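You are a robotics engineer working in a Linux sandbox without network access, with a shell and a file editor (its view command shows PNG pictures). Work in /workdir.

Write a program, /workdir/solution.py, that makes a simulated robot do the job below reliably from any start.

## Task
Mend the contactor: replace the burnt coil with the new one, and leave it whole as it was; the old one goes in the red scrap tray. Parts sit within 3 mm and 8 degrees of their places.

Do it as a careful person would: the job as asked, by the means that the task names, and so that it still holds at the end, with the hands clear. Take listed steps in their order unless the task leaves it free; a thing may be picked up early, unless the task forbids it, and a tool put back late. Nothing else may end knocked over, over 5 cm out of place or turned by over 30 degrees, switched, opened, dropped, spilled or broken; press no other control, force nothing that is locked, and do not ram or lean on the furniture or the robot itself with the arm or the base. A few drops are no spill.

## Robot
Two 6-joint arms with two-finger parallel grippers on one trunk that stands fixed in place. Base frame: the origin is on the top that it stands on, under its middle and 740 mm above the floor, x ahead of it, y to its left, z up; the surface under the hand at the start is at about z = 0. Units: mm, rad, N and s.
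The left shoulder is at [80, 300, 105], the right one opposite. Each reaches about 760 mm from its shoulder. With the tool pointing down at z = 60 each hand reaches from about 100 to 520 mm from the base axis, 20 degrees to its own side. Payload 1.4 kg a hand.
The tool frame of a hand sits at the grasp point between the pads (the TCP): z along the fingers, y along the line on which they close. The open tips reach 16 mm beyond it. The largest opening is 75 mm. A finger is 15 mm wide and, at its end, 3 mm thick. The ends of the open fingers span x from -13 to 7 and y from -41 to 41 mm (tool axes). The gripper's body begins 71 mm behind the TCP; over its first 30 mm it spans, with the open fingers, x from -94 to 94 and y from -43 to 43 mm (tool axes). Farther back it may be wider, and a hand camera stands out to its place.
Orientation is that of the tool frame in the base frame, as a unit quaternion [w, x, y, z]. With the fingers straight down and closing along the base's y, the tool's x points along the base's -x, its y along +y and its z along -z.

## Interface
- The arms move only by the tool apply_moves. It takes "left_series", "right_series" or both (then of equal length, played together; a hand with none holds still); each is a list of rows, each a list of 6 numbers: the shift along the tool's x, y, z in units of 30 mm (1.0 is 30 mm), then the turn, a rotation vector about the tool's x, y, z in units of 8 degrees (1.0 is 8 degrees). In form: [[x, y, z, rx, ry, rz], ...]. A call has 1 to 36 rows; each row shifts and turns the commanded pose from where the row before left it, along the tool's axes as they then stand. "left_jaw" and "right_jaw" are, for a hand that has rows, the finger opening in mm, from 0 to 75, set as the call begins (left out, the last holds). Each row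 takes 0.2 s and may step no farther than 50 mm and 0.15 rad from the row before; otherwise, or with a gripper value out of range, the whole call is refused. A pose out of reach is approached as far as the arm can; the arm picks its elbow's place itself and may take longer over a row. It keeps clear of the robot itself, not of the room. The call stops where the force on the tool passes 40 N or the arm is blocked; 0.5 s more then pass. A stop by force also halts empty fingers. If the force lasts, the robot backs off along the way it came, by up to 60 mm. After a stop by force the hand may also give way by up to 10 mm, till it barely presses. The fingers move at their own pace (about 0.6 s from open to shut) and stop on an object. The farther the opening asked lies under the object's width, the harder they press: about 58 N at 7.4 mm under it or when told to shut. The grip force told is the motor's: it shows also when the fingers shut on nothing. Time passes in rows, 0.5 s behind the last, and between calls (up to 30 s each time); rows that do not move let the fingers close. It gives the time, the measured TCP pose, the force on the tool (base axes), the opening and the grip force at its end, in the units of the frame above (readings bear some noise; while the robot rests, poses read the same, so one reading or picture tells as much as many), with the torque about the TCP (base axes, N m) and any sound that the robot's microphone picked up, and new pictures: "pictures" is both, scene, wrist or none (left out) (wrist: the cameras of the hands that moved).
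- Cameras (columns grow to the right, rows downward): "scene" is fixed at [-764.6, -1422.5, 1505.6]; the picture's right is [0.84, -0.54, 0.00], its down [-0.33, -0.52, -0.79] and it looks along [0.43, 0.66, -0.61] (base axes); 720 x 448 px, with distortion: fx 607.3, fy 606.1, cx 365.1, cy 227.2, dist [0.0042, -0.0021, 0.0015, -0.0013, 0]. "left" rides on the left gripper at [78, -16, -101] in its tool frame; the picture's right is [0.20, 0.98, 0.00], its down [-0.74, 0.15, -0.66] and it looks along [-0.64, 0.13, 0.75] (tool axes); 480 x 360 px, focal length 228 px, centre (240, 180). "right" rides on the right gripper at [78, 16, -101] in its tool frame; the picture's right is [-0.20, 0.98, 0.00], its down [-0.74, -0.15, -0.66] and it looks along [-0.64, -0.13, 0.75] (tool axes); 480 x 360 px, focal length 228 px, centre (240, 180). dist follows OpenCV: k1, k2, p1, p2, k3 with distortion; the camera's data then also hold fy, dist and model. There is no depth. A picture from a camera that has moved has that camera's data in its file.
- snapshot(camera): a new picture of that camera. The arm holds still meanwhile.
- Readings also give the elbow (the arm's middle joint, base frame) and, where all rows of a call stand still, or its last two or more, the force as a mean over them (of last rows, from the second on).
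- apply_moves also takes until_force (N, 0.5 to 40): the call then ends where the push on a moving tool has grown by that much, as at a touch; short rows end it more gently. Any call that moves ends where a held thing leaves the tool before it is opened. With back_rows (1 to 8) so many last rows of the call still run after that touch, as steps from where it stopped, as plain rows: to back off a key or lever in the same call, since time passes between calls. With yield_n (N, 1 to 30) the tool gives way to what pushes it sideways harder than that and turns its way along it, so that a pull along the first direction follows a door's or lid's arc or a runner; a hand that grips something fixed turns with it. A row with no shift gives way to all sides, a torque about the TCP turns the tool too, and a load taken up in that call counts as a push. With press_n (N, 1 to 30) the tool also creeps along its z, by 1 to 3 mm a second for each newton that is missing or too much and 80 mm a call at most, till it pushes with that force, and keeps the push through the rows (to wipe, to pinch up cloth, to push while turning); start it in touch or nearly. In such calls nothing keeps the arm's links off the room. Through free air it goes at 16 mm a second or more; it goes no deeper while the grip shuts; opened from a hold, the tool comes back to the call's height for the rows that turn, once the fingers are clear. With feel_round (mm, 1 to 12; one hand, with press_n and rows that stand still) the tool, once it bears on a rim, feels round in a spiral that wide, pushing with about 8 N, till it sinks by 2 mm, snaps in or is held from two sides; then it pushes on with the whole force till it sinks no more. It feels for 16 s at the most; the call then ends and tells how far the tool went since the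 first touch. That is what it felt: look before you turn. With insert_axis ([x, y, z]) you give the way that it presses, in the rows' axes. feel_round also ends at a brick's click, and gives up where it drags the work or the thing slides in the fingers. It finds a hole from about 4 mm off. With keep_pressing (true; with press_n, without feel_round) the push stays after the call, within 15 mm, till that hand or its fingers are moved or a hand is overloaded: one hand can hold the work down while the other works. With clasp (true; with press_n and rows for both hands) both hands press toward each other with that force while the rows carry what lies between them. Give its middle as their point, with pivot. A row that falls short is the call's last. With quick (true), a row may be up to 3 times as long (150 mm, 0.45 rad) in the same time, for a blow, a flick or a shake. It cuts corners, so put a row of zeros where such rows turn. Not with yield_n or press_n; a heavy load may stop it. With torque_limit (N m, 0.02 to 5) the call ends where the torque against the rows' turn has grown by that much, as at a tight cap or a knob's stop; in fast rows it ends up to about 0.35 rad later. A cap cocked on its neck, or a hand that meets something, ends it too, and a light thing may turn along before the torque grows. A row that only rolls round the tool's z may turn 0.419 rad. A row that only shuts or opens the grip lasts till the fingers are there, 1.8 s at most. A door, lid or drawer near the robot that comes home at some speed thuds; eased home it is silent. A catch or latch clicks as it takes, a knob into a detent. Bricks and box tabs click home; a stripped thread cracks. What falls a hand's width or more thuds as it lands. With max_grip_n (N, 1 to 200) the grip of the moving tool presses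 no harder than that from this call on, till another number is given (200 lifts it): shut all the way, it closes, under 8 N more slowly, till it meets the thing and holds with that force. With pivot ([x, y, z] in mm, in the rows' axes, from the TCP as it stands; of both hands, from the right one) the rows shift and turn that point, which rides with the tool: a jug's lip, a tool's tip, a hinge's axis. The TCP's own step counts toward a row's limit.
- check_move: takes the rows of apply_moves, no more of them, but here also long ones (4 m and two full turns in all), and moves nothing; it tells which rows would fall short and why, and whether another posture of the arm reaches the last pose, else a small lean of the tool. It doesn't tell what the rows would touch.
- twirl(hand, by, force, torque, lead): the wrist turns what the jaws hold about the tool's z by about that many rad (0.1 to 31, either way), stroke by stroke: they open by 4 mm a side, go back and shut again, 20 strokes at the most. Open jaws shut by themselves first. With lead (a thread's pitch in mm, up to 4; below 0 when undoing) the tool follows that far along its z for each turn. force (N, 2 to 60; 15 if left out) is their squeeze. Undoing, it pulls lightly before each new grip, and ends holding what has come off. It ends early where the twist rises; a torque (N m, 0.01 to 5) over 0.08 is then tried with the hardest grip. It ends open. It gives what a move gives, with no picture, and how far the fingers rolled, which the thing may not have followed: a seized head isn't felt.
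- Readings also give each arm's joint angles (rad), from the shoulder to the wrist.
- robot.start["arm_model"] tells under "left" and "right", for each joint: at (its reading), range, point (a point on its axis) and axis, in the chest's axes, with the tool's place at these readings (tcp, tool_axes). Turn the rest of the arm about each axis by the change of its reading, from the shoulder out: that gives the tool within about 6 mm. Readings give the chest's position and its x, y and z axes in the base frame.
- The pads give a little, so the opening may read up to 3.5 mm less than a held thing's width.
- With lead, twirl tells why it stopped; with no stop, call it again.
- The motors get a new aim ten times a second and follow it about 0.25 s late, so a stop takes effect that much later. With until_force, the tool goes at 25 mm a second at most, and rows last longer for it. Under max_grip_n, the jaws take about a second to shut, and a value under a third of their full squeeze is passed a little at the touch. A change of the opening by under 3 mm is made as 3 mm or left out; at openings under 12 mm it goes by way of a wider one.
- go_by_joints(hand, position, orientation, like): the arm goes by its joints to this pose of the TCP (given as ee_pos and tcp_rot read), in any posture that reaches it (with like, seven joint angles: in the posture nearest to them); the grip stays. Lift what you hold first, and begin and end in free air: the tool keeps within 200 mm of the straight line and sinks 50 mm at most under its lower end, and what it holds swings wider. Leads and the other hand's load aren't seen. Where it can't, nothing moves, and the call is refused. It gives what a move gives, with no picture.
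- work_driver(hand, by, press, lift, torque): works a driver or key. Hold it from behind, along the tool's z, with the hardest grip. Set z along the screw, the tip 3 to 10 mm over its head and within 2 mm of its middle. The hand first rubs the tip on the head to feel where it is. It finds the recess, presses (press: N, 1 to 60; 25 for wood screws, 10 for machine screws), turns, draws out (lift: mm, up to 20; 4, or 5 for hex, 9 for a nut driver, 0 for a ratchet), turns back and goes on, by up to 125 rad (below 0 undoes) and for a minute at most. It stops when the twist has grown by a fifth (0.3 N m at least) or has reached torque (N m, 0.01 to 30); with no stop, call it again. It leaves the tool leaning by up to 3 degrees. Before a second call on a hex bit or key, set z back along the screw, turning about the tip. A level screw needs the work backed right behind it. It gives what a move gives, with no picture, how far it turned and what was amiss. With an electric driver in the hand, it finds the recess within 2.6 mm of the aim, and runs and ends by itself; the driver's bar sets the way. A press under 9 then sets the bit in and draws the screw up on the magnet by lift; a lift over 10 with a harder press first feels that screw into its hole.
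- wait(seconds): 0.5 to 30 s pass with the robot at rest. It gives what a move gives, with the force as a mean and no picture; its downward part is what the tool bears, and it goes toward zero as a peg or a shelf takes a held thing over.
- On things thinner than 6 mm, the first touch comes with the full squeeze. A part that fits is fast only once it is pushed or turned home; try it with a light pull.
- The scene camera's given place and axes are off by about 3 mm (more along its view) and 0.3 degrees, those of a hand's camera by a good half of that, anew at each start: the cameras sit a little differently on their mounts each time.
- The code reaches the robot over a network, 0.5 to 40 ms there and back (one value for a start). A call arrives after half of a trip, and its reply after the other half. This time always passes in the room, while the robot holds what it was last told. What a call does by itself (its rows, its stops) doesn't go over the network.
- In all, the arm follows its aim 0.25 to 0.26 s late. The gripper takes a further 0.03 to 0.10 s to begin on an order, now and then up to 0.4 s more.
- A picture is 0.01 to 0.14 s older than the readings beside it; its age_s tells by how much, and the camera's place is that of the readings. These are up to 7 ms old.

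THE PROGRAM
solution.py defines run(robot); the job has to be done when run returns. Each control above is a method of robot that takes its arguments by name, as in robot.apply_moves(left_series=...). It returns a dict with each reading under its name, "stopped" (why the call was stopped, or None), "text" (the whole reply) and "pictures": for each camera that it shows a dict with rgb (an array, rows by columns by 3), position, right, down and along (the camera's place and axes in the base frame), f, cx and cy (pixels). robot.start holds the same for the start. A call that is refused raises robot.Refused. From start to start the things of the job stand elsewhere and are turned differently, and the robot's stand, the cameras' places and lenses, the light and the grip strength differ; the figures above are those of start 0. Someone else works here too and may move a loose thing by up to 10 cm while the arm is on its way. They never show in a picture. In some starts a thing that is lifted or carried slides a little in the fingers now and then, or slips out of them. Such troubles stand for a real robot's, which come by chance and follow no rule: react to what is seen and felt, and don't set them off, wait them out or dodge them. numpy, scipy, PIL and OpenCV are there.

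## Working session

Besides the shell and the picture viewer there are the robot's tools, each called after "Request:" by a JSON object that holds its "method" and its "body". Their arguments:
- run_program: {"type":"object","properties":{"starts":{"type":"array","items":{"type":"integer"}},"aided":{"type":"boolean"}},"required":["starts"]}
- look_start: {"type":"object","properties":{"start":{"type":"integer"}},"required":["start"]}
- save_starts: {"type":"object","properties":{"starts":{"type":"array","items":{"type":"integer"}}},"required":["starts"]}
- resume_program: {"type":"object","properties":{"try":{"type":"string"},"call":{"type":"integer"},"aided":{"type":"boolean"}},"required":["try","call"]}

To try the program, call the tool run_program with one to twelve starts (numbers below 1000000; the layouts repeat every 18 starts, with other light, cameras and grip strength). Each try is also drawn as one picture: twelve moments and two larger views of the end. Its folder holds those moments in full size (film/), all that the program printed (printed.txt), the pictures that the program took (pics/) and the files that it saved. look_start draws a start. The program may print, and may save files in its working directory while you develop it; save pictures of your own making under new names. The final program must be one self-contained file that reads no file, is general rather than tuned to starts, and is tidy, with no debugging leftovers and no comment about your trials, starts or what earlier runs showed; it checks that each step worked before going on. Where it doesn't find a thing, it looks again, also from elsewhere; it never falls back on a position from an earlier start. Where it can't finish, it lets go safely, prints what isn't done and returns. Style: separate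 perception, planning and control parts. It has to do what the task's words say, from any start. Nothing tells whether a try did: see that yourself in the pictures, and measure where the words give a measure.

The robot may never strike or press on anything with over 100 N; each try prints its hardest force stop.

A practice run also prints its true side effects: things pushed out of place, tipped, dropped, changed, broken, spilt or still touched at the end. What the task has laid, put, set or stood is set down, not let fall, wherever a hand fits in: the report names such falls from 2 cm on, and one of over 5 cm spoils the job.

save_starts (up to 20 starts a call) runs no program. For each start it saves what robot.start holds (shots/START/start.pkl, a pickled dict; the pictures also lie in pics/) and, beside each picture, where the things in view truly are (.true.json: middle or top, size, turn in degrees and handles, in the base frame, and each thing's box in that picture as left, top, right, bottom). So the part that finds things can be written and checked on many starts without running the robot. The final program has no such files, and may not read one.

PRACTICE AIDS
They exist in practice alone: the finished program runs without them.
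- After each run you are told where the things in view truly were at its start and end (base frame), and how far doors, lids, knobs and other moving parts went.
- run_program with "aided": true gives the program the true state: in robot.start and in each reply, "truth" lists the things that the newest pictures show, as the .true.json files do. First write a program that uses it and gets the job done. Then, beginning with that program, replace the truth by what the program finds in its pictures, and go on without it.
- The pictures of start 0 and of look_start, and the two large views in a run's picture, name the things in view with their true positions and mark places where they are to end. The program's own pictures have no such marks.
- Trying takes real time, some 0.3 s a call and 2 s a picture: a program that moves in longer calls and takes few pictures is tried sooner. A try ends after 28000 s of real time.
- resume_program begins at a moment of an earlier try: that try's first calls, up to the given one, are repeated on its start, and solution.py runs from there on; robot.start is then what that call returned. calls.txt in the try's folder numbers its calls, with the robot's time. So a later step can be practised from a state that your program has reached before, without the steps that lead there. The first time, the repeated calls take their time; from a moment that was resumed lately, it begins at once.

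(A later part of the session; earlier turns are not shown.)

```bash
cd /workdir && sed -n 420,773p src/2_perception.py
```

```text
        for spread in (1, .6, .3):
            trials = self._shaken(frames, 30, spread)
            best = self._rate(trials).reshape(30, -1).argmax(0)
            frames = trials.reshape(30, -1, 4, 4)[best, np.arange(len(frames))]
        return self._leaders(frames, count)

    def _sightings(self, score, frame):
        """A lying thing is fitted to all views jointly; for a standing one, any view will do."""
        flat = any(np.abs((frame - stance)[2] * (15, 15, 15, 1)).max() < .7
                   for stance in self.shape.stances) if self.terrain else True
        doubt = self.ON_THE_BENCH if flat else self.PERCHED
        matches = [fit_jointly(views, self.shape, frame, doubt, self.bodies)
                   for views in ([self.views] if self.terrain else [[view] for view in self.views])]
        if len(self.views) == 1:
            score = self._rate(matches[0].pose[None])[0]
        return [Sighting(score, match) for match in matches]

    def locate(self, seeds, hints=(), known=None):
        """The best sighting. Hints are poses that are tried as they are, and so is the known pose,
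        whose side up, place and heading get the benefit of the doubt."""
        def merit(sighting):
            frame = sighting.match.pose
            if known is None or not lie_alike(known, frame):
                return sighting.merit
            unmoved = np.linalg.norm((frame - known)[:2, 3]) < 13 and abs(frame[:3, 0] @ known[:3, 0]) > .97
            return sighting.merit + .4 + .5 * unmoved

        frames = np.array([*self.breed(seeds, 14 if self.terrain else 7), *hints,
                           *([] if known is None else [known])])
        found = [Sighting(-9, Match(np.eye(4), 0, None, 0))]
        for score, frame in zip(self._rate(frames), frames):
            found += self._sightings(score, frame) if score > -.5 else []
        best = max(found, key=merit)
        if best.merit > 0:
            for frame in self._shaken(best.match.pose @ turns((0, 180)), 5, 1):
                found += self._sightings(best.score, frame if self.terrain else levelled(frame))
        return max(found, key=merit)


def recognise(view, shape, guess, doubt, others):
    """Fit a standing model from a guess. Unless that is sure, search all round for a better fit."""
    centre, wide = apply(guess, shape.centre), doubt + scatter(.02, 8)
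    best = track(view, shape, guess, doubt, others, 2)
    blur = np.sqrt(np.trace(doubt[3:, 3:])) * view.focal[0] / max(view.project(centre)[1], 90)
    if best.quality > .7 and blur < 5:
        return best

    def merit(match):
        twist = twist_between(guess, match.pose, centre)
        near, far = (twist @ np.linalg.solve(spread, twist) for spread in (doubt, wide))
        return (match.quality - .4) * match.support - min(near, 8) - far

    seeds = strewn(centre, 45, yaw=heading(guess), swing=.1)
    for start in [guess, *Search([view], shape, others).breed(seeds, 4)]:
        best = max(best, fit(view, shape, start, wide, others, (10, 7, 4, 2.5, 1.5)), key=merit)
    for _ in range(4):
        last = best
        for shift in np.r_[5 * np.eye(3), -5 * np.eye(3), [(12, 0, 0), (-12, 0, 0)]]:
            best = max(best, fit(view, shape, last.pose @ upright(*shift), wide, others), key=merit)
        if best.quality < last.quality + .02:
            break
    return best


class Calibration:
    """A Kalman filter for the contactor's place and the errors of the joints and cameras.

    The contactor is fixed to the bench, so each picture of it tells where that camera is."""

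    CONTACTOR = slice(0, 3)
    CAMERA = {'scene': slice(3, 9), 'left': slice(9, 15), 'right': slice(15, 21)}
    ARM = {'left': slice(21, 27), 'right': slice(27, 33)}

    def __init__(self):
        mount, arm = [.004] * 3 + [1.5] * 3, [.022, .012, .016, .025, .03, .045]
        spreads = [.2, 30, 30] + [.006] * 3 + [4] * 3 + 2 * mount + 2 * arm
        self.state, self.covariance = np.zeros(33), np.diag(np.square(spreads))

    @property
    def contactor(self):
        yaw, x, y = self.state[self.CONTACTOR]
        return upright(x, y, 0, yaw)

    def put_contactor(self, frame):
        self.state[self.CONTACTOR] = heading(frame), *frame[:2, 3]

    def joint_errors(self, side):
        return self.state[self.ARM[side]]

    def loosen(self, side, travel):
        """Play and sag change the joints' errors, the more the farther they have turned."""
        index = np.r_[self.ARM[side]]
        self.covariance[index, index] += (.001 + .003 * np.minimum(travel / .1, 1)) ** 2

    def camera(self, name, nominal, arm=None):
        """A camera's true pose, and the twist about the origin that each unknown gives it."""
        effect, frame = np.zeros((6, 33)), nominal
        if arm is not None:
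            tool, points, axes = arm
            effect[:, self.ARM[name]] = np.c_[axes, np.cross(points, axes)].T
            frame = tool @ nominal
        effect[:, self.CAMERA[name]] = about(-frame[:3, 3]) @ np.kron(np.eye(2), frame[:3, :3])
        return frame @ twisted(np.eye(4), self.state[self.CAMERA[name]], np.zeros(3)), effect

    def seeming(self, effect, centre):
        """The twist about a centre by which each unknown seems to move the contactor."""
        jacobian = -about(centre) @ effect
        jacobian[2:5, self.CONTACTOR] += np.eye(3)
        return jacobian

    def update(self, jacobian, twist, match):
        """Take in that the contactor was seen off its place. Tells whether that is believable."""
        noise = inv(match.information + inv(scatter(1, 300))) * 1.3 / match.quality ** 3
        noise += scatter(.0008, .12)
        expected = jacobian @ self.covariance @ jacobian.T + noise
        if twist @ np.linalg.solve(expected, twist) > 300 * match.quality ** 3 + match.support / 20:
            return False
        gain = self.covariance @ jacobian.T @ inv(expected)
        self.state += gain @ twist
        self.covariance -= gain @ expected @ gain.T
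        return True


class World:
    """What is where, as far as the pictures have shown.

    A part is seated in the contactor, loose at a known pose, lost since some pose, or in a hand."""

    def __init__(self):
        self.calibration = Calibration()
        self.contactor_found = False
        self.seated = ('burnt coil', *MENDED[1:])
        self.loose, self.lost = {}, {}
        self.tumbled = set()   # things that were lost sight of, and may lie any way up since
        self.shunned = []      # places on the bench that turned out not to be free

    def seat(self, name):
        return raised(self.calibration.contactor, PARTS[name].seat)

    def pose(self, name):
        return self.seat(name) if name in self.seated else self.loose[name]

    def forget(self, name):
        self.seated = tuple(part for part in self.seated if part != name)
        self.loose.pop(name, None)
        self.lost.pop(name, None)

    def lose(self, name, last):
        self.forget(name)
        self.lost[name] = last
        self.tumbled |= {name} & set(PARTS)

    def put(self, name, frame):
        """Note a loose thing's pose. A part looks the same turned half round: the nearer way counts."""
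        last = self.loose.get(name, self.lost.get(name, frame))
        self.forget(name)
        self.loose[name] = max(frame @ turns((0, 180) if name in PARTS else (0,)),
                               key=lambda way: np.sum(way[:3, :3] * last[:3, :3]))

    def contactor(self, but=None):
        seated = tuple(part for part in self.seated if part != but)
        return Body(contactor_shape(seated), self.calibration.contactor, .8)

    def body(self, name):
        if name == 'contactor':
            return self.contactor()
        return Body(SHAPES[name], self.loose[name], 8 if name == 'leaflet' else 2)

    def bodies(self, *but):
        """All known things, but for the named ones."""
        bodies = [self.body(name) for name in self.loose if name not in but]
        if self.contactor_found and 'contactor' not in but:
            bodies.append(self.contactor(*set(but) & set(self.seated)))
        return bodies

    def holders(self):
        """The known things that a part may be in or on."""
        return ['contactor'] + ['scrap tray'] * ('scrap tray' in self.loose)

    def place_of(self, name, frame=None):
        """What a part is in, over or against: the 'contactor', the 'scrap tray' or the 'bench'."""
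        points = apply(self.pose(name) if frame is None else frame,
                       lattice(SHAPES[name].low, SHAPES[name].high, 15))
        for place in self.holders():
            shape, frame, _ = self.body(place)
            if (np.abs(apply(inv(frame), points)[:, :2]) < shape.high[:2] + 3).all(1).any():
                return place
        return 'bench'

    def astray(self, name):
        """Whether a loose part lies anyhow, rather than standing upright on the bare bench."""
        return name in PARTS and name in self.loose and (
            slant(self.loose[name]) > .12 or self.loose[name][2, 3] > 12
            or self.place_of(name) != 'bench')

    def over_seat(self, name):
        """Whether a part is upright in its seat, or right over it."""
        local = inv(self.seat(name)) @ self.pose(name)
        return abs(local[0, 0]) > .99 and local[2, 2] > .99 and np.abs(local[:2, 3]).max() < 4

    def in_tray(self, name):
        if name not in self.loose or 'scrap tray' not in self.loose:
            return False
        local = inv(self.loose['scrap tray']) @ self.loose[name]
        return bool((np.abs(apply(local, SHAPES[name].centre)) < (62, 47, 34)).all())


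class Eyes:
    """Takes pictures and keeps the world up to date with them."""

    def __init__(self, robot, world, hands):
        self.robot, self.world, self.hands = robot, world, hands
        self.calibration = world.calibration
        self.witnesses = {}   # for a part that has fallen, the last views of it where it lies now

    def picture(self, name):
        return self.robot.snapshot(camera=name)['pictures'][name]

    def view(self, name, picture=None):
        """A camera's view, its pose corrected by the contactor wherever that shows."""
        picture = picture or self.picture(name)
        view, effect = self._view(name, picture)
        if self.world.contactor_found and self._calibrate(view, effect):
            view, _ = self._view(name, picture)
            view.anchored = True
        return view

    def _view(self, name, picture):
        own = self.hands.get(name)
        if own is None:
            camera, effect = self.calibration.camera(name, reported_camera(picture))
        else:
            camera, effect = self.calibration.camera(name, own.mount, own.arm.chain(own.joints))
        blockers = [Body(MAST), Body(FEET, slack=-3)]
        for hand in self.hands.values():
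            blockers += hand.bodies(2)[1:] if hand is own else hand.bodies(4)
        view = View(picture, camera, blockers, effect @ self.calibration.covariance @ effect.T)
        return view, effect

    def _calibrate(self, view, effect):
        body, others = self.world.contactor(), self.world.bodies('contactor')
        centre = apply(body.pose, body.shape.centre)
        jacobian = self.calibration.seeming(effect, centre)
        doubt = jacobian @ self.calibration.covariance @ jacobian.T + scatter(.003, .7)
        match = recognise(view, body.shape, body.pose, 2 * doubt, others)
        return (match.quality > .48 and match.support > 50 and self.calibration.update(
            jacobian, twist_between(body.pose, match.pose, centre), match))

    # ---- finding things. Each method tells whether the thing shows, and notes where it is.

    def find_contactor(self, views):
        search = Search(views, self.world.contactor().shape, self.world.bodies())
        score, match = search.locate(strewn((270, 0), 380, swing=np.pi / 2))
        if score > .4 and match.quality > .45:
            self.calibration.put_contactor(match.pose)
            self.world.contactor_found = True
        return self.world.contactor_found

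    def find_leaflet(self, views):
        score, match = Search(views, SHAPES['leaflet'], ()).locate(strewn((480, 0), 330, swing=1.1))
        if score > .5 and match.quality > .4:
            self.world.loose['leaflet'] = match.pose
        return 'leaflet' in self.world.loose

    def _accept(self, name, sighting, least):
        if sighting.merit > least and sighting.match.quality > .3:
            self.world.put(name, sighting.match.pose)
            return True
        return False

    def find_standing(self, name, views, middle, *radii, least=2.4):
        """Look within some distances of a point for a thing that stands on the bench."""
        search, known = Search(views, SHAPES[name], self.world.bodies(name)), self.world.loose.get(name)
        found = [search.locate(strewn(middle, radius), known=known) for radius in radii]
        return self._accept(name, max(found, key=lambda sighting: sighting.merit), least)

    def find_fallen(self, name, views, middle, radius, least=3.4):
        """Look round a point for a part that may lie any way up, also on or in other things."""
        world, shape, hints = self.world, SHAPES[name], []
        if np.linalg.norm((world.seat(name)[:3, 3] - middle)[:2]) < radius + 10:
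            hints = [raised(world.seat(name), height) for height in (0, 7, 14, 25)]
        stances = [stance for stance in shape.stances if stance[2, :2].sum() >= 0]
        leaflet = [world.body(thing) for thing in {'leaflet'} & set(world.loose)]
        ground = [body._replace(slack=0) for body in world.bodies(name, 'leaflet')]
        search, seeds = Search(views, shape, leaflet, ground), strewn(middle, radius, np.array(stances))
        if not self._accept(name, search.locate(seeds, hints, world.loose.get(name)), least):
            return False
        self.witnesses[name] = views[-2:]
        return True

    def find_again(self, name, view):
        """Look for a loose thing where it was, and as far round as it may have been moved."""
        middle = apply(self.world.loose[name], SHAPES[name].centre)
        if name not in self.world.tumbled and not self.world.astray(name):
            return self.find_standing(name, [view], middle, 25, 160, least=3)
        earlier = self.witnesses.pop(name, [])
        return (earlier and self.find_fallen(name, [*earlier, view], middle, 20)
                or self.find_fallen(name, [view], middle, 20, 2.8))

    # ---- close looks

    def refine(self, name, view):
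        """Correct the pose of a loose part that has only just been seen."""
        known = self.world.loose[name]
        turn = .04 if self.world.astray(name) else (.006, .006, .04)
        doubt = scatter(turn, 2.5) + view.doubt_at(known[:3, 3]) / 4
        match = track(view, SHAPES[name], known, doubt, self.world.bodies(name))
        if match.quality > .35 and match.support > 50:
            self.world.put(name, match.pose)

    def sits(self, name, view):
        """Whether a part shows in its seat. A picture tells least along the line of sight."""
        seat, shape = self.world.seat(name), SHAPES[name]
        match = track(view, shape, seat, scatter(.03, 2), self.world.bodies(name))
        centre = apply(seat, shape.centre)
        turn, shift = np.split(twist_between(seat, match.pose, centre), 2)
        sight = (centre - view.eye) / np.linalg.norm(centre - view.eye)
        return (match.quality > .3 and np.linalg.norm(turn) < .1
                and np.linalg.norm(shift - .5 * (shift @ sight) * sight) < 3.3)

    def stem_shows(self, view):
        """Whether the contact carrier's orange stem shows through the window of the seated cover."""
        window = apply(self.world.seat('cover'), lattice((-10, -10, 88), (10, 10, 88), 1))
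        _, red, blue = (tone(view.colours(view.project(window[None])[0])) - view.lighting()).T
        return (red - blue > .45).mean() > .08

    def measure_held(self, hand, view):
        """Update where the held part is in the fingers. Tells whether it shows there."""
        shape, tool, others = SHAPES[hand.load], hand.pose, self.world.bodies()
        firm = scatter((.008, .012, .008), (1.2, 1.2, 1), tool[:3, :3])
        loose = scatter((.012, .05, .012), (2.5, 1.5, 2.5), tool[:3, :3])
        view.blockers = [body for body in view.blockers if body.shape is not shape]
        match = track(view, shape, tool @ hand.gripped_at, firm, others, 4)
        slides = [track(view, shape, hand.held_pose, loose, others)]
        if slides[0].quality < .5:
            down = backed(tool, -1)[:3, 3] - tool[:3, 3]
            slides += [fit(view, shape, twisted(hand.held_pose, np.r_[turn * tool[:3, 1], slide * down],
                                                tool[:3, 3]), loose, others)
                       for slide in range(0, 28, 3) for turn in (-.3, -.15, 0, .15, .3)]
        slid = max(slides, key=lambda m: m.quality)
        if slid.quality > max(match.quality + .1, .28):
            match, hand.gripped_at = slid, inv(tool) @ slid.pose
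        if match.quality > .28:
            hand.load_pose = inv(tool) @ match.pose
        view.blockers.append(Body(shape, hand.held_pose, 3))
        return match.quality > .28

    def bare(self, view, name, frame):
        """Whether the bench is bare where a part is to stand and round it, as far as that shows."""
        shape = SHAPES[name]
        points = apply(frame, lattice(shape.low - 15, shape.high + 15, 7)) * (1, 1, 0)
        pixels = view.project(points[view.sees(points, self.world.bodies())])[0]
        column, row = pixels.round().astype(int).T
        return (view.odds[BENCH, row, column] < -1.8).sum() < .12 * len(pixels) + 20
```

```bash
cd /workdir && cat src/3_planning.py
```

```text
# =============================================================================
# Planning
# =============================================================================

# pose: that of the tool in the part's frame; width: that of the part between the fingers.
Grip = namedtuple('Grip', 'cost pose width')
# target: the pose in which the part is to be left; place: what it is then in or on.
Plan = namedtuple('Plan', 'cost hand grip target place')


def ranked(options):
    """The possible ones of some grips or plans, cheapest first."""
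    return sorted((option for option in options if option.cost < np.inf), key=lambda o: o.cost)


# ---- keeping clear

def gaps(points, bodies, exact=False):
    """For each point, a lower bound on its distance from the nearest of some bodies."""
    points = np.asarray(points, np.float32)
    least = np.full(points.shape[:-1], np.inf, np.float32)
    for body in bodies:
        local = apply(inv(body.pose).astype(np.float32), points.reshape(-1, 3)).T
        for planes in body.shape.planes if exact else body.shape.bulk:
            gap = (planes[:, :3] @ local + planes[:, 3:]).max(0) - body.slack
            least = np.minimum(least, gap.reshape(least.shape))
    return least


@lru_cache
def hand_outline(opening, fine=False):
    """Balls (x, y, z, radius in the tool frame) that outline a hand."""
    points = [np.unique(gripper_shape(opening).corners, axis=0),
              lattice((-90, -46, -64), (8, 46, -64), 12 if fine else 33)]
    if fine:
        z, far, *faces = np.transpose(FINGER[::-1])
        points.append([(x, side * (opening / 2 + np.interp(level, z, y)), level)
                       for level, y, side in product(range(16, -60, -4), faces, (-1, 1))
                       for x in np.linspace(np.interp(level, z, far), 7, 6)])
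    balls = [(80, 0, -105, 30), (40, 0, -112, 20), (-44, 0, -120, 42), (-44, 0, -170, 45)]
    return np.r_[np.pad(np.vstack(points), ((0, 0), (0, 1))), balls]


def clearance(arm, joints, outline, bodies):
    """How far the hand and the forearm stay from some bodies, and from the bench."""
    tool, points, _ = arm.chain(joints)
    share = np.linspace(0, 1, 5)[:, None]
    forearm = points[..., 2:3, :] * (1 - share) + points[..., 3:4, :] * share
    centres = np.concatenate([apply(tool, outline[:, :3]), forearm], -2)
    radii = np.r_[outline[:, 3], [45] * 5]
    return (gaps(centres, bodies) - radii).min(-1), (centres[..., 2] - radii).min(-1)


def between(knots, count):
    """Evenly spaced postures on the straight pieces between knots (the second last axis)."""
    share = np.arange(1, count + 1)[:, None] / count
    pieces = knots[..., :-1, None, :] * (1 - share) + knots[..., 1:, None, :] * share
    return np.concatenate([knots[..., :1, :], pieces.reshape(knots.shape[:-2] + (-1, 6))], -2)


def detours(arm, start, goal):
    """Pairs of postures to pass through: over the straight way, at various heights."""
    line = between(np.array([start, goal]), 4)
    tools = arm.tool(line)
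    low, high = sorted(tools[[0, -1], 2, 3])
    levels = np.array([low + 25, high, high + 20, high + 50])
    joints, room = arm.solve(np.array([[raised(tool, level - tool[2, 3]) for level in levels]
                                       for tool in tools]))
    stops = [(i, joints[i, j]) for i, j in np.argwhere(room > .02)]
    return np.array([line[[1, 3]]] + [(a, b) for (i, a), (j, b) in product(stops, stops) if i < j])


def route(arm, start, goal, outline, bodies, cruise, laden):
    """A path of postures that keeps clear of some bodies, and at a cruising height over the bench.

    A load is carried no higher than need be."""
    def rate(vias):
        ends = np.ones((len(vias), 1, 1))
        paths = between(np.concatenate([ends * start, vias, ends * goal], 1), 12)
        clear, height = clearance(arm, paths, outline, bodies)
        steps = (np.linalg.norm(np.diff(arm.tool(paths)[..., :3, 3], axis=1), axis=2)
                 + 60 * np.linalg.norm(np.diff(paths, axis=1), axis=2))
        toll = (1 + (np.maximum(0, 32 - clear) / 9) ** 2 + (np.maximum(0, cruise - height) / 12) ** 2
                + laden * height / 60)
        costs = (steps * np.maximum(toll[:, 1:], toll[:, :-1])).sum(1)
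        best = costs.argmin()
        return vias[best], paths[best], np.minimum(clear, height)[best], np.cumsum(np.r_[0, steps[best]])

    vias, random = detours(arm, start, goal), np.random.default_rng(0)
    for spread in (.3, .25, .2, .15, .1, .07, .05, .03):
        best, path, clear, way = rate(vias)
        if (clear >= np.minimum(24, np.minimum(clear[0] + way / 5, clear[-1] + (way[-1] - way) / 5)) - 2).all():
            break
        shaken = best + spread * random.normal(size=(60, 2, 6)) * (1, 1, 1, 1, .5, 1)
        vias = np.r_[best[None], shaken.clip(*(arm.limits + (.06, -.06)).T)]
    if clear.min() < min(6, clear[0] - 4, clear[-1] - 4):
        raise Trouble('there is no clear way for the arm')
    return path


# ---- grips

def jaw_gap(width):
    """The opening with which the fingers go round something of that width."""
    return int(min(75, width + 18))


# For each axis of a part, the turn that makes fingers which close along y close along that axis.
ACROSS = {'x': rot([0, 0, np.pi / 2]), 'y': np.eye(3), 'z': rot([np.pi / 2, 0, 0])}


def usual_grips(name, for_contactor):
    """Grips from above on an upright part. A coil on the bench may be held either way."""
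    part = PARTS[name]
    faces = part.faces[:2 if 'coil' in name and not for_contactor else 1]
    best = 5 if name == 'cover' else 15   # the tilt from which the camera sees past the part
    return [Grip(abs(tilt - best) / 12, pose(ACROSS[axis], (0, 0, part.grip))
                 @ pointing_down(0, *np.radians([way, tilt])), width)
            for (axis, width, _), way, tilt in product(faces, (0, 180), range(0, 41, 5))]


@lru_cache
def pinches(name):
    """Grips on a part from all round and of all depths. The more of the pads bears, the better."""
    shape, grips = SHAPES[name], []
    part, pad = [Body(shape, slack=0)], lattice((-28, 0, -13), (7, 0, 16), 2)
    pad = pad[pad[:, 0] > np.interp(pad[:, 2], *np.transpose(FINGER[::-1])[:2])]
    tries = np.array([pointing_down(0, *np.radians([way, tilt])) @ upright(-2, 0, depth - 16)
                      for way, tilt, depth in product((0, 180), range(0, 360, 6), range(-18, 19, 3))])
    for axis, width, middle in PARTS[name].faces:
        tools, outline = pose(ACROSS[axis], middle) @ tries, hand_outline(jaw_gap(width - 12), True)
        areas = np.min([4 * (gaps(apply(tools, pad + (0, y, 0)), part, True) < 0).sum(1)
                        for y in (1 - width / 2, width / 2 - 1)], 0)
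        clear = (gaps(apply(tools, outline[:, :3]), part, True) - outline[:, 3]).min(1)
        levers = np.linalg.norm(apply(inv(tools), shape.mass_centre[None])[:, 0] - (2, 0, 8), axis=1)
        grips += [Grip(2 + (400 + 10 * lever) / area + 10 / (80 - width), tool, width)
                  for tool, area, lever, free in zip(tools, areas, levers, clear > 2)
                  if free and area > 45]
    return grips


def cramp(name, grip, frame, bodies=()):
    """What it costs if the hand slants much, or has little room on its way down to a part at a pose."""
    tool, outline = frame @ grip.pose, hand_outline(jaw_gap(grip.width), True)
    tilt = np.pi - slant(tool)
    if tilt > 1:
        return np.inf
    points, foot = apply(tool, outline[:, :3]), SHAPES[name].levels(frame)[0]
    clear = (points[:, 2] - outline[:, 3]).min() - foot * (foot < 6)
    if bodies and clear > 2:
        way = [points, *(apply(backed(tool, back), outline[:, :3]) for back in (6, 14, 25))]
        clear = min(clear, (gaps(way, bodies, True) - outline[:, 3]).min() + 1)
    return 2 * tilt ** 2 + 15 / clear if clear > 2 else np.inf


def leaned(name, stance, grip):
    """A stance, or a pose that drops gently into it, if that spares the hand much slant."""
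    shape, tool = SHAPES[name], stance @ grip.pose
    axis, excess = -np.sign(tool[2, 0]) * tool[:3, 1], np.pi - slant(tool) - .55
    if not .15 < excess < 1.1 or abs(axis[2]) > .2:
        return stance
    return shape.resting(rot(min(excess, .6 * shape.tipping(stance, axis)) * axis) @ stance[:3, :3])


def leaving(name, grip, stance):
    """What it costs to leave a part in a stance from a grip."""
    frame = leaned(name, stance, grip)
    return cramp(name, grip, frame) + 3 * np.linalg.norm(frame[2, :3] - stance[2, :3])


@lru_cache
def righting_grips(name):
    """For each stance of a part, grips that bring it nearer to upright, with all the cost to come."""
    grips, stances = pinches(name), SHAPES[name].stances
    taking = np.array([[6 + grip.cost + cramp(name, grip, stance, [Body(SHAPES[name], stance)])
                        for grip in grips] for stance in stances])
    leave = np.array([[leaving(name, grip, stance) for grip in grips] for stance in stances])
    ahead = np.r_[0, [np.inf] * (len(stances) - 1)]
    for _ in range(4):
        totals = taking + (leave + ahead[:, None]).min(0)
        ahead[1:] = totals[1:].min(1)
    return [ranked(grip._replace(cost=cost) for grip, cost in zip(grips, row)) for row in totals]


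def settled(name, frame, level):
    """The pose that a part drops into when it is let go, touching a level surface at that height."""
    shape = SHAPES[name]
    up = max((stance[2, :3] for stance in shape.stances), key=lambda up: up @ frame[2, :3])
    turn = Rotation.align_vectors((0, 0, 1), frame[:3, :3] @ up)[0].as_rotvec()
    corners = apply(frame, shape.corners)
    rest = twisted(frame, np.r_[turn, 0, 0, 0], corners[corners[:, 2].argmin()])
    return raised(rest, level - shape.levels(rest)[0])


def distinct(plans, count):
    """For each hand, the first few of some plans whose grips differ in more than depth."""
    kinds = {}
    for plan in plans:
        turn = tuple((3 * plan.grip.pose[:3, :3]).round().ravel())
        kinds.setdefault(plan.hand, {}).setdefault(turn, plan)
    return [plan for kind in kinds.values() for plan in list(kind.values())[:count]]


def open_height(name, frame, tool):
    """How far over a tool pose its open fingers are well clear of a part."""
    return SHAPES[name].levels(frame)[1] - tool[2, 3] + 42


def likeliest_seat(misses):
    """How far off its seeming place a seat most likely is, given the offsets that missed it.

    The pictures tell least about x, as the camera looks that way."""
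    offsets = grid(.5, 12)

    def catches(tries):
        return .8 * np.exp(-((np.reshape(tries, (-1, 1, 3)) - offsets)[..., :2] / 1.15) ** 4).prod(2)

    odds = bell(offsets, 0, (1, .6, 1)) + .3 * bell(offsets, 0, (3.5, 1.2, 1))
    return offsets[(catches(offsets) @ (odds * (1 - catches(misses)).prod(0))).argmax()]


class Planner:
    """Chooses hands, grips, places and ways."""

    def __init__(self, world, hands):
        self.world, self.hands = world, hands
        self.random = np.random.default_rng(0)
        self.whim = 0   # by how much costs are shaken, so that what has failed is not repeated
        self.refused = {side: [] for side in hands}   # tool poses that a hand cannot be taken to

    def _shaken(self, cost):
        return cost + self.whim * self.random.random()

    def obstacles(self, hand, *but, resting=False):
        """What a hand has to keep clear of; the other arm is where it is, or at rest."""
        bodies = self.world.bodies(*but) + [Body(MAST, slack=6), Body(FEET, slack=5)]
        for other in self.hands.values():
            if other is not hand:
                bodies += other.bodies(35, self.rest(other) if resting else None)
        return bodies

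    # ---- postures and ways

    @staticmethod
    def rest(hand):
        """The posture in which an arm is out of the way."""
        position = hand.arm.foot + (150, 105 * HANDS[hand.side], 185)
        return hand.arm.solve(pointing_down(position, 0, .35))[0]

    @staticmethod
    def lookout(hand, inward):
        """The posture from which a hand's camera looks over the bench, turned inward."""
        side = HANDS[hand.side]
        position = hand.arm.foot + (170 * np.cos(inward / 4), -side * 170 * np.sin(inward / 4), 185)
        return hand.arm.solve(pointing_down(position, -side * inward, .3))[0]

    def viewpoints(self, point):
        """Hands and postures from which a camera sees a point well: best first, no two alike."""
        found, chosen, point = [], [], np.array([*point[:2], 20])
        for hand in self.hands.values():
            bearing, bodies = np.arctan2(*(point - hand.arm.foot)[1::-1]), self.obstacles(hand, resting=True)
            for distance, pitch, swing in product((250, 310, 400, 520), (.2, .45, .7, .95), (-1, -.5, 0, .5, 1)):
                eye = point - distance * pointing_down(point, bearing + swing, pitch)[:3, 2]
                tool = pointing_down(eye, bearing + swing, pitch - .35) @ upright(*-hand.mount[:3, 3])
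                joints, room = hand.arm.solve(tool)
                clear, height = clearance(hand.arm, joints, hand_outline(75), bodies)
                if room > .05 and clear > 20 and height > 110:
                    hidden = gaps(np.linspace(eye, point, 30)[:-4], self.world.bodies()).min() < 0
                    found.append((self._shaken(distance / 70 + pitch + 3 * hidden), hand, joints, eye))
        for _, hand, joints, eye in sorted(found, key=lambda item: item[0]):
            if all(np.linalg.norm(eye - other) > 130 for _, _, other in chosen):
                chosen.append((hand, joints, eye))
        return [(hand, joints) for hand, joints, _ in chosen]

    def route(self, hand, goal, start=None):
        outline = hand_outline(round(hand.opening))
        if hand.load:
            load = apply(hand.load_pose, lattice(SHAPES[hand.load].low, SHAPES[hand.load].high, 35))
            outline = np.r_[outline, np.pad(load, ((0, 0), (0, 1)))]
        cruise = 130 if self.world.lost else 58
        return route(hand.arm, hand.joints if start is None else start, goal, outline,
                     self.obstacles(hand), cruise, bool(hand.load))

    def lift(self, name, frame, place):
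        """How far a part at some pose has to rise to be clear of a place."""
        level = {'contactor': self.world.contactor(name).shape.high[2] + 15, 'scrap tray': 65}
        return max(30, level.get(place, 0) - SHAPES[name].levels(frame)[0])

    def escape(self, hand):
        """How far a laden hand has to rise for its load to be clear of what is under it."""
        name, frame = hand.load, hand.held_pose
        level = {'contactor': self.world.contactor().shape.high[2] + 15, 'scrap tray': 65}
        return level.get(self.world.place_of(name, frame), 30) - SHAPES[name].levels(frame)[0]

    def hover(self, name, frame, grip, place):
        """How high over its grip on a part the hand comes and goes."""
        return max(self.lift(name, frame, place), open_height(name, frame, frame @ grip.pose))

    def dip(self, name, frame, grip, place):
        """The tool poses on the way down to a grip on a part, and up again."""
        height = self.hover(name, frame, grip, place)
        return [backed(frame @ grip.pose, back) for back in (height, 0, height)]

    def refuse(self, hand, tool):
        self.refused[hand.side].append(tool)

    # ---- grips and places

    def strain(self, hand, name, grips, frames, place):
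        """For each grip and each pose of a part, how awkward it is there; inf where impossible."""
        tools = frames @ np.array([grip.pose for grip in grips])[:, None]
        height = min(self.hover(name, frames[0], grip, place) for grip in grips) + 8
        joints, room = hand.arm.solve(np.array([tools, raised(tools, height)]))
        cost, usable = np.full(tools.shape[:2], np.inf), room.min(0) > .03
        for refused in self.refused[hand.side]:
            usable &= np.abs((tools - refused) * (100, 100, 100, 1)).max((2, 3)) > 12
        if usable.any():
            joints, room = joints[:, usable], room[:, usable].min(0)
            bodies = self.obstacles(hand, name, *{place} & {'contactor'}, resting=True)
            outline = hand_outline(jaw_gap(min(grip.width for grip in grips)))
            clear = clearance(hand.arm, joints, outline, bodies)[0].min(0)
            reach = np.linalg.norm(tools[usable, :2, 3] - hand.arm.foot[:2], axis=1)
            cost[usable] = np.where(clear > 2, (
                10 * np.maximum(0, .25 - room) + np.maximum(0, 30 - clear) ** 2 / 120
                + np.abs(joints[0, :, 5]) / 2 + np.abs(reach - 290) / 100
                + np.maximum(0, 210 - reach) / 20), np.inf)
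        return cost

    def options(self, name, grips, frames, place):
        """The hands and grips that can serve one of some poses, as plans, best first."""
        plans = []
        for hand in self.hands.values() if grips else ():
            for grip, costs in zip(grips, self.strain(hand, name, grips, frames, place)):
                cost = self._shaken(grip.cost + costs.min())
                plans.append(Plan(cost, hand, grip, frames[costs.argmin()], place))
        return ranked(plans)

    def targets(self, name, place):
        """The upright poses in which a part may be left at a place, and what each costs."""
        if place == 'bench':
            return self.spots(name)
        if place == 'contactor':
            frames = self.world.seat(name) @ turns((0, 180) if 'coil' in name else (0,))
            return frames, np.zeros(len(frames))
        frames = np.array([upright(x, 0, TRAY_FLOOR) @ turn
                           for x, turn in product((-22, 0, 22), turns(range(0, 360, 30)))])
        return self.world.pose(place) @ frames, np.abs(frames[:, 0, 3]) / 20

    def spots(self, name):
        """Free poses for a part on the bench round the contactor, and what each costs."""
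        middle = self.world.calibration.contactor[:3, 3]
        places = middle + grid(30, 11)
        distance = np.linalg.norm(places - middle, axis=1)
        bodies = self.world.bodies(name) + [Body(MAST, slack=70), Body(FEET, slack=25)]
        free = gaps(places + (0, 0, 5), bodies, True) - np.hypot(*SHAPES[name].high[:2])
        cost = distance / 100 + np.maximum(0, 45 - free) / 15
        for other in set(self.world.loose) & set(PARTS) - {name}:
            apart = np.linalg.norm(places - self.world.loose[other][:3, 3], axis=1)
            cost += np.maximum(0, (170 if other == 'new coil' else 120) - apart) / 10
        for point in self.world.shunned:
            cost += np.maximum(0, 110 - np.linalg.norm(places - point, axis=1)) / 5
        keep = np.flatnonzero((free > 5) & (distance < 330) & (places[:, 0] > 60))
        headings = turns(range(0, 360, 30))
        frames = [upright(*place) @ turn for place, turn in product(places[keep], headings)]
        return np.array(frames).reshape(-1, 4, 4), np.repeat(cost[keep], len(headings))

    def setdowns(self, name, pickups, stance, place='bench', onward=()):
        """Plans that follow some pickups by laying the part at a place in a stance.

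        If onward plans are given, one of their grips has to be able to take it from there."""
        places, costs = self.targets(name, place)
        plans = []
        if onward and len(places):
            costs = costs + 5 + np.min([
                plan.cost + self.strain(plan.hand, name, [plan.grip], places @ stance, place)[0]
                for plan in distinct(onward, 3)], 0)
        places, costs = places[costs < np.inf], costs[costs < np.inf]
        for pickup in distinct(pickups, 8) if len(places) else ():
            if sum(plan.hand is pickup.hand for plan in ranked(plans)) < 4:
                frames = places @ leaned(name, stance, pickup.grip)
                total = pickup.cost + costs + self.strain(pickup.hand, name, [pickup.grip], frames, place)[0]
                for _ in range(2):
                    target = frames[total.argmin()]
                    plans.append(pickup._replace(cost=total.min(), target=target, place=place))
                    total[np.linalg.norm(frames[:, :3, 3] - target[:3, 3], axis=1) < 70] = np.inf
        return ranked(plans)

    def deliveries(self, name, place):
        """Plans that take an upright part to a place, or on the bench to where that is easier."""
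        source, plans, onward = self.world.place_of(name), [], ()
        pickups = self.options(name, usual_grips(name, source == 'contactor'),
                               self.world.pose(name)[None], source)
        if place != 'bench':
            (frames, costs), grips = self.targets(name, place), usual_grips(name, place == 'contactor')
            for pickup in pickups:
                if pickup.grip.width in [grip.width for grip in grips]:
                    total = costs + self.strain(pickup.hand, name, [pickup.grip], frames, place)[0]
                    plans.append(pickup._replace(cost=pickup.cost + total.min(),
                                                 target=frames[total.argmin()], place=place))
            onward = self.options(name, grips, frames, place)[:1]
            if not onward or min([plan.cost for plan in plans], default=np.inf) < 13:
                return ranked(plans)
        return ranked(plans + self.setdowns(name, pickups, np.eye(4), onward=onward))

    def rightings(self, name, pickups, place):
        """Plans that follow some pickups by standing the part upright on the bench, or a step
        nearer to that. In the scrap tray it may lie any way up."""
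        branches, plans = [], []
        for lying, (stance, grips) in enumerate(zip(SHAPES[name].stances, righting_grips(name))):
            usable = ranked(plan._replace(cost=plan.cost + leaving(name, plan.grip, stance))
                            for plan in pickups)
            if usable and (not lying or place == 'scrap tray'):
                branches.append((usable[0].cost, usable, stance, place, ()))
            elif usable and grips:
                onward = [Plan(grip.cost, hand, grip, None, place)
                          for grip, hand in product(grips, self.hands.values())]
                branches.append((usable[0].cost + grips[0].cost, usable, stance, place, onward))
        for bound, *branch in sorted(branches, key=lambda branch: branch[0]):
            if not plans or bound < plans[0].cost:
                plans = ranked(plans + self.setdowns(name, *branch))
        return plans

    def transfers(self, name, place):
        """Plans for taking a part to the 'bench', 'scrap tray' or 'contactor', or toward it."""
        world, frame = self.world, self.world.pose(name)
        plans = self.deliveries(name, place) if world.over_seat(name) or not world.astray(name) else []
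        if plans or name in world.seated:
            return plans
        near = [body for body in world.bodies(name) if gaps([frame[:3, 3]], [body])[0] < 160]
        near.append(Body(SHAPES[name], frame))
        grips = ranked(grip._replace(cost=grip.cost + cramp(name, grip, frame, near))
                       for grip in usual_grips(name, True) + pinches(name))
        pickups = self.options(name, grips, frame[None], world.place_of(name))
        return (place == 'scrap tray' and self.rightings(name, pickups, place)
                or self.rightings(name, pickups, 'bench'))

    def unloadings(self, hand):
        """Plans for putting what a hand holds on the bench, or in the tray if it is scrap."""
        pickups = [Plan(0, hand, Grip(0, inv(hand.load_pose), hand.load_width), None, None)]
        scrap = hand.load == 'burnt coil' and 'scrap tray' in self.world.loose
        return [plan for place in ['scrap tray'] * scrap + ['bench']
                for plan in self.rightings(hand.load, pickups, place)[:6]]
```

```bash
cd /workdir && cat src/4_control.py
```

```text
# =============================================================================
# Control
# =============================================================================

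class Hand:
    """One arm and its gripper. Postures and poses are true ones, not the motors' readings."""

    FRICTION = np.radians([.26, .5, .5, .4, .4, .38])   # how far a command has to lead its joint
    LANDING = np.radians(.12)                           # how far off a joint comes to rest
    WEIGHTS = np.array([45, 45, 45, 1, 1, .4])          # what counts in a pose's error

    def __init__(self, robot, side, calibration):
        self.robot, self.side, self.calibration = robot, side, calibration
        self.arm = Kinematics(robot.start, side)
        self.heard = ''
        self._read(robot.start)
        self.mount = inv(self.arm.tool(self.reading)) @ reported_camera(robot.start['pictures'][side])
        self.command, self.friction, self.sag = self.reading.copy(), self.FRICTION.copy(), np.zeros(6)
        self.load, self.load_width = None, 0
        self.load_pose = self.gripped_at = None   # in the tool frame: now, and at its last firm hold

    def _read(self, reply):
        self.reading = np.array(reply[f'{self.side}_joint angles'])[JOINTS]
        self.opening = reply[f'{self.side}_grip_width']
        self.squeeze = reply[f'{self.side}_finger_force']
        self.force = np.array(reply[f'{self.side}_force'])
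        self.heard += str(reply.get('heard') or '')

    @property
    def joints(self):
        return self.reading + self.calibration.joint_errors(self.side)

    @property
    def pose(self):
        return self.arm.tool(self.joints)

    @property
    def held_pose(self):
        return self.pose @ self.load_pose

    @property
    def slipped(self):
        """Whether the part that it took has left the fingers."""
        return self.load is not None and self.opening < self.load_width - 5

    def bodies(self, slack, joints=None):
        """The arm, the gripper and what it holds, as they are or in another posture."""
        joints = self.joints if joints is None else joints
        tool = self.arm.tool(joints)
        bodies = [Body(self.arm.links(joints), slack=slack),
                  Body(gripper_shape(round(self.opening)), tool, slack)]
        if self.load is not None:
            bodies.append(Body(SHAPES[self.load], tool @ self.load_pose, slack + 1))
        return bodies

    # ---- talking to the robot

    def _rows(self, commands):
        tools = self.arm.tool(np.array([self.command, *commands]))
        steps = inv(tools[:-1]) @ tools[1:]
        return np.c_[steps[:, :3, 3] / 30, rotvec(steps[:, :3, :3]) / np.radians(8)].tolist()

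    def _paced(self, commands, pace):
        """Commands respaced into rows of at most pace mm, which start and end gently."""
        commands = np.array([self.command, *commands])
        rows = np.array(self._rows(commands[1:]))
        effort = np.maximum(np.linalg.norm(rows[:, :3], axis=1) * 30 / pace,
                            np.linalg.norm(rows[:, 3:], axis=1) * 1.3)
        marks = np.r_[0, np.cumsum(effort + 1e-9)]
        count = int(marks[-1]) + 3
        speeds = np.minimum(1, np.minimum(np.arange(count), np.arange(count)[::-1]) / 3 + 1 / 3)
        at = np.cumsum(speeds) / speeds.sum() * marks[-1]
        return np.transpose([np.interp(at, marks, joint) for joint in commands.T])

    def _send(self, commands, **options):
        """Play commands, row by row. Tells whether they ran to their end."""
        commands = np.array([*commands, commands[-1]])
        for first in range(0, len(commands), 36):
            batch, before = commands[first:first + 36], self.reading
            try:
                reply = self.robot.apply_moves(**{f'{self.side}_series': self._rows(batch)}, **options)
            except self.robot.Refused as refusal:
                raise Trouble(f'a move was refused: {refusal}') from refusal
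            self._read(reply)
            self.calibration.loosen(self.side, np.abs(self.reading - before))
            short = 'out of reach' in reply['text']
            self.command = self.reading if reply['stopped'] or short else batch[-1]
            if self.slipped:
                raise Trouble(f'the {self.load} slipped out of the fingers')
            if short:
                raise Trouble(f'the {self.side} arm cannot go where it should')
            if reply['stopped']:
                return False
        return True

    def can_follow(self, path):
        """Whether the robot finds nothing in the way of its arm along a path."""
        commands = path[np.linspace(0, len(path) - 1, min(len(path), 30)).astype(int)]
        rows = self._rows(commands - self.calibration.joint_errors(self.side))
        return 'would fall short' not in self.robot.check_move(**{f'{self.side}_series': rows})['text']

    # ---- moving through free air

    def follow(self, path, pace):
        """Follow a path, leading each joint by its friction. Tells whether nothing stopped it."""
        path = np.array([self.reading, *path - self.calibration.joint_errors(self.side)])
        leads = [np.zeros(6)]
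        for step in np.diff(path, axis=0):
            leads.append(np.clip(leads[-1] + 5 * step / self.friction, -1, 1))
        commands = path[1:] + self.sag + leads[1:] * self.friction
        if not self._send(self._paced(commands, pace)):
            return False
        turned = np.abs(self.reading - path[0])
        error = (path[-1] - self.reading).clip(-.01, .01) * (np.abs(leads[-1]) > .95) * (turned > .003)
        self.sag = self.sag + error * np.where(turned.max() > .15, .55, .3)
        self.friction = np.clip(self.friction + .12 * error * leads[-1],
                                .6 * self.FRICTION, 1.8 * self.FRICTION)
        return True

    def line(self, target):
        """The postures on the straight way to a tool pose."""
        start = self.pose
        twist = twist_between(start, target, start[:3, 3])
        count = int(np.linalg.norm(twist[3:]) / 2 + np.linalg.norm(twist[:3]) / .02) + 1
        path, room = self.arm.solve(np.array(
            [twisted(start, twist * i / count, start[:3, 3]) for i in range(1, count + 1)]))
        if room.min() < 0:
            raise Trouble(f'the {self.side} arm does not reach there')
        return path

    def error(self, target):
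        """The weighted twist to a tool pose, about the held part's foot or the grasp point."""
        point = (self.pose if self.load is None else self.held_pose)[:3, 3]
        return twist_between(self.pose, target, point) * self.WEIGHTS, point

    def miss(self, target):
        return np.linalg.norm(self.error(target)[0])

    def nudge(self, target):
        """Make a small correction with few joints, as each one that moves lands a little off."""
        (error, point), (_, points, axes) = self.error(target), self.arm.chain(self.joints)
        effects = (np.c_[axes, np.cross(axes, point - points)] * self.WEIGHTS).T
        choices = []
        for used in list(product((0, 1), repeat=6))[1:]:
            step = np.linalg.lstsq(effects * used, error, rcond=1e-6)[0]
            cost = np.sum((effects @ step - error) ** 2) + np.sum((self.LANDING * effects * used) ** 2)
            choices.append((cost, step))
        step = min(choices, key=lambda choice: choice[0])[1]
        step = np.sign(step) * np.maximum(np.abs(step), 1.3 * self.LANDING) * (np.abs(step) > 1e-4)
        self.follow(self.joints + step[None], 6)

    def go(self, target, tolerance=2., pace=14):
        """Go straight to a tool pose, and correct till the readings agree."""
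        for _ in range(4):
            if self.miss(target) < tolerance:
                break
            if self.miss(target) < 4:
                self.nudge(target)
            elif not self.follow(self.line(target), pace):
                raise Trouble(f'the {self.side} hand met something')

    def rise(self, tool, height, stride=200):
        """Draw back from a tool pose as far toward a height as the arm can, stride by stride."""
        start = np.linalg.norm(self.pose[:3, 3] - tool[:3, 3])
        while height > start and self.arm.solve(backed(tool, height))[1] < .02:
            height -= 5
        for back in np.linspace(start, height, int(np.ceil(max(0, height - start) / stride)) + 1)[1:]:
            self.go(backed(tool, back), 3 if stride < 50 else 6, 8 if stride < 50 else 14)

    # ---- moving in touch

    def push(self, *offset):
        """Shift the command, whether or not the hand follows. Gives how far the hand has sunk."""
        height = self.pose[2, 3]
        command, room = self.arm.solve(upright(*offset) @ self.arm.tool(self.command))
        if room < 0:
            raise Trouble(f'the {self.side} arm does not reach there')
        if not self._send(self._paced([command], 6)):
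            raise Trouble(f'the {self.side} hand met something hard')
        return height - self.pose[2, 3]

    def push_straight(self, step):
        """Push or pull harder by a step up, giving way to what pushes the hand sideways."""
        self.push(*(self.force[:2] / 2).clip(-2, 2), step)

    def feel_down(self, target):
        """Go down to a tool pose, in steps too short for the soft arm to press hard on anything.

        Tells whether the way was free."""
        for _ in range(16):
            steps = max(1, int(np.ceil((self.pose[2, 3] - target[2, 3]) / 16)))
            path, habits = np.array_split(self.line(target), steps)[0], (self.sag, self.friction)
            stopped = not self.follow(path, 5)
            lag = self.pose[2, 3] - self.arm.tool(path[-1])[2, 3]
            if stopped or lag > 4 and self.push(0, 0, -5) < 1.5:
                self.sag, self.friction = habits
                return False
            if steps == 1:
                return True
        return False

    def set_down(self, target):
        """Go down to a tool pose, and on till the hand stays behind its command.

        Tells whether it does: what it holds then rests on something."""
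        if not self.feel_down(target):
            return True
        lag = 0
        for _ in range(8):
            lag += 4 - self.push(0, 0, -4)
            if lag >= 5:
                return True
        return False

    def relax(self):
        """Stop pushing, and stay there."""
        self._send(self._paced([self.reading + self.sag], 6))

    # ---- the fingers

    def set_jaw(self, opening):
        self._send([self.command] * 3, **{f'{self.side}_jaw': float(opening)})

    def grasp(self, name, frame, width):
        """Close on a part at a pose, which that centres and squares between the pads."""
        self.set_jaw(width - 10)
        if abs(self.opening - width + 1) > 3.5 or self.squeeze < 8:
            raise Trouble(f'the fingers did not close on the {name}')
        held = inv(self.pose) @ frame
        across = held[:3, np.abs(held[1, :3]).argmax()]
        square = np.r_[np.cross(across * np.sign(across[1]), (0, 1, 0)), 0, -held[1, 3], 0]
        self.load, self.load_width = name, self.opening
        self.load_pose = self.gripped_at = twisted(held, square, np.array([0, held[1, 3], 0]))

    def release(self):
        """Open the fingers. Gives the pose in which the part was left."""
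        self.relax()
        frame, self.load = self.held_pose, None
        self.set_jaw(jaw_gap(self.load_width + 1))
        return frame
```

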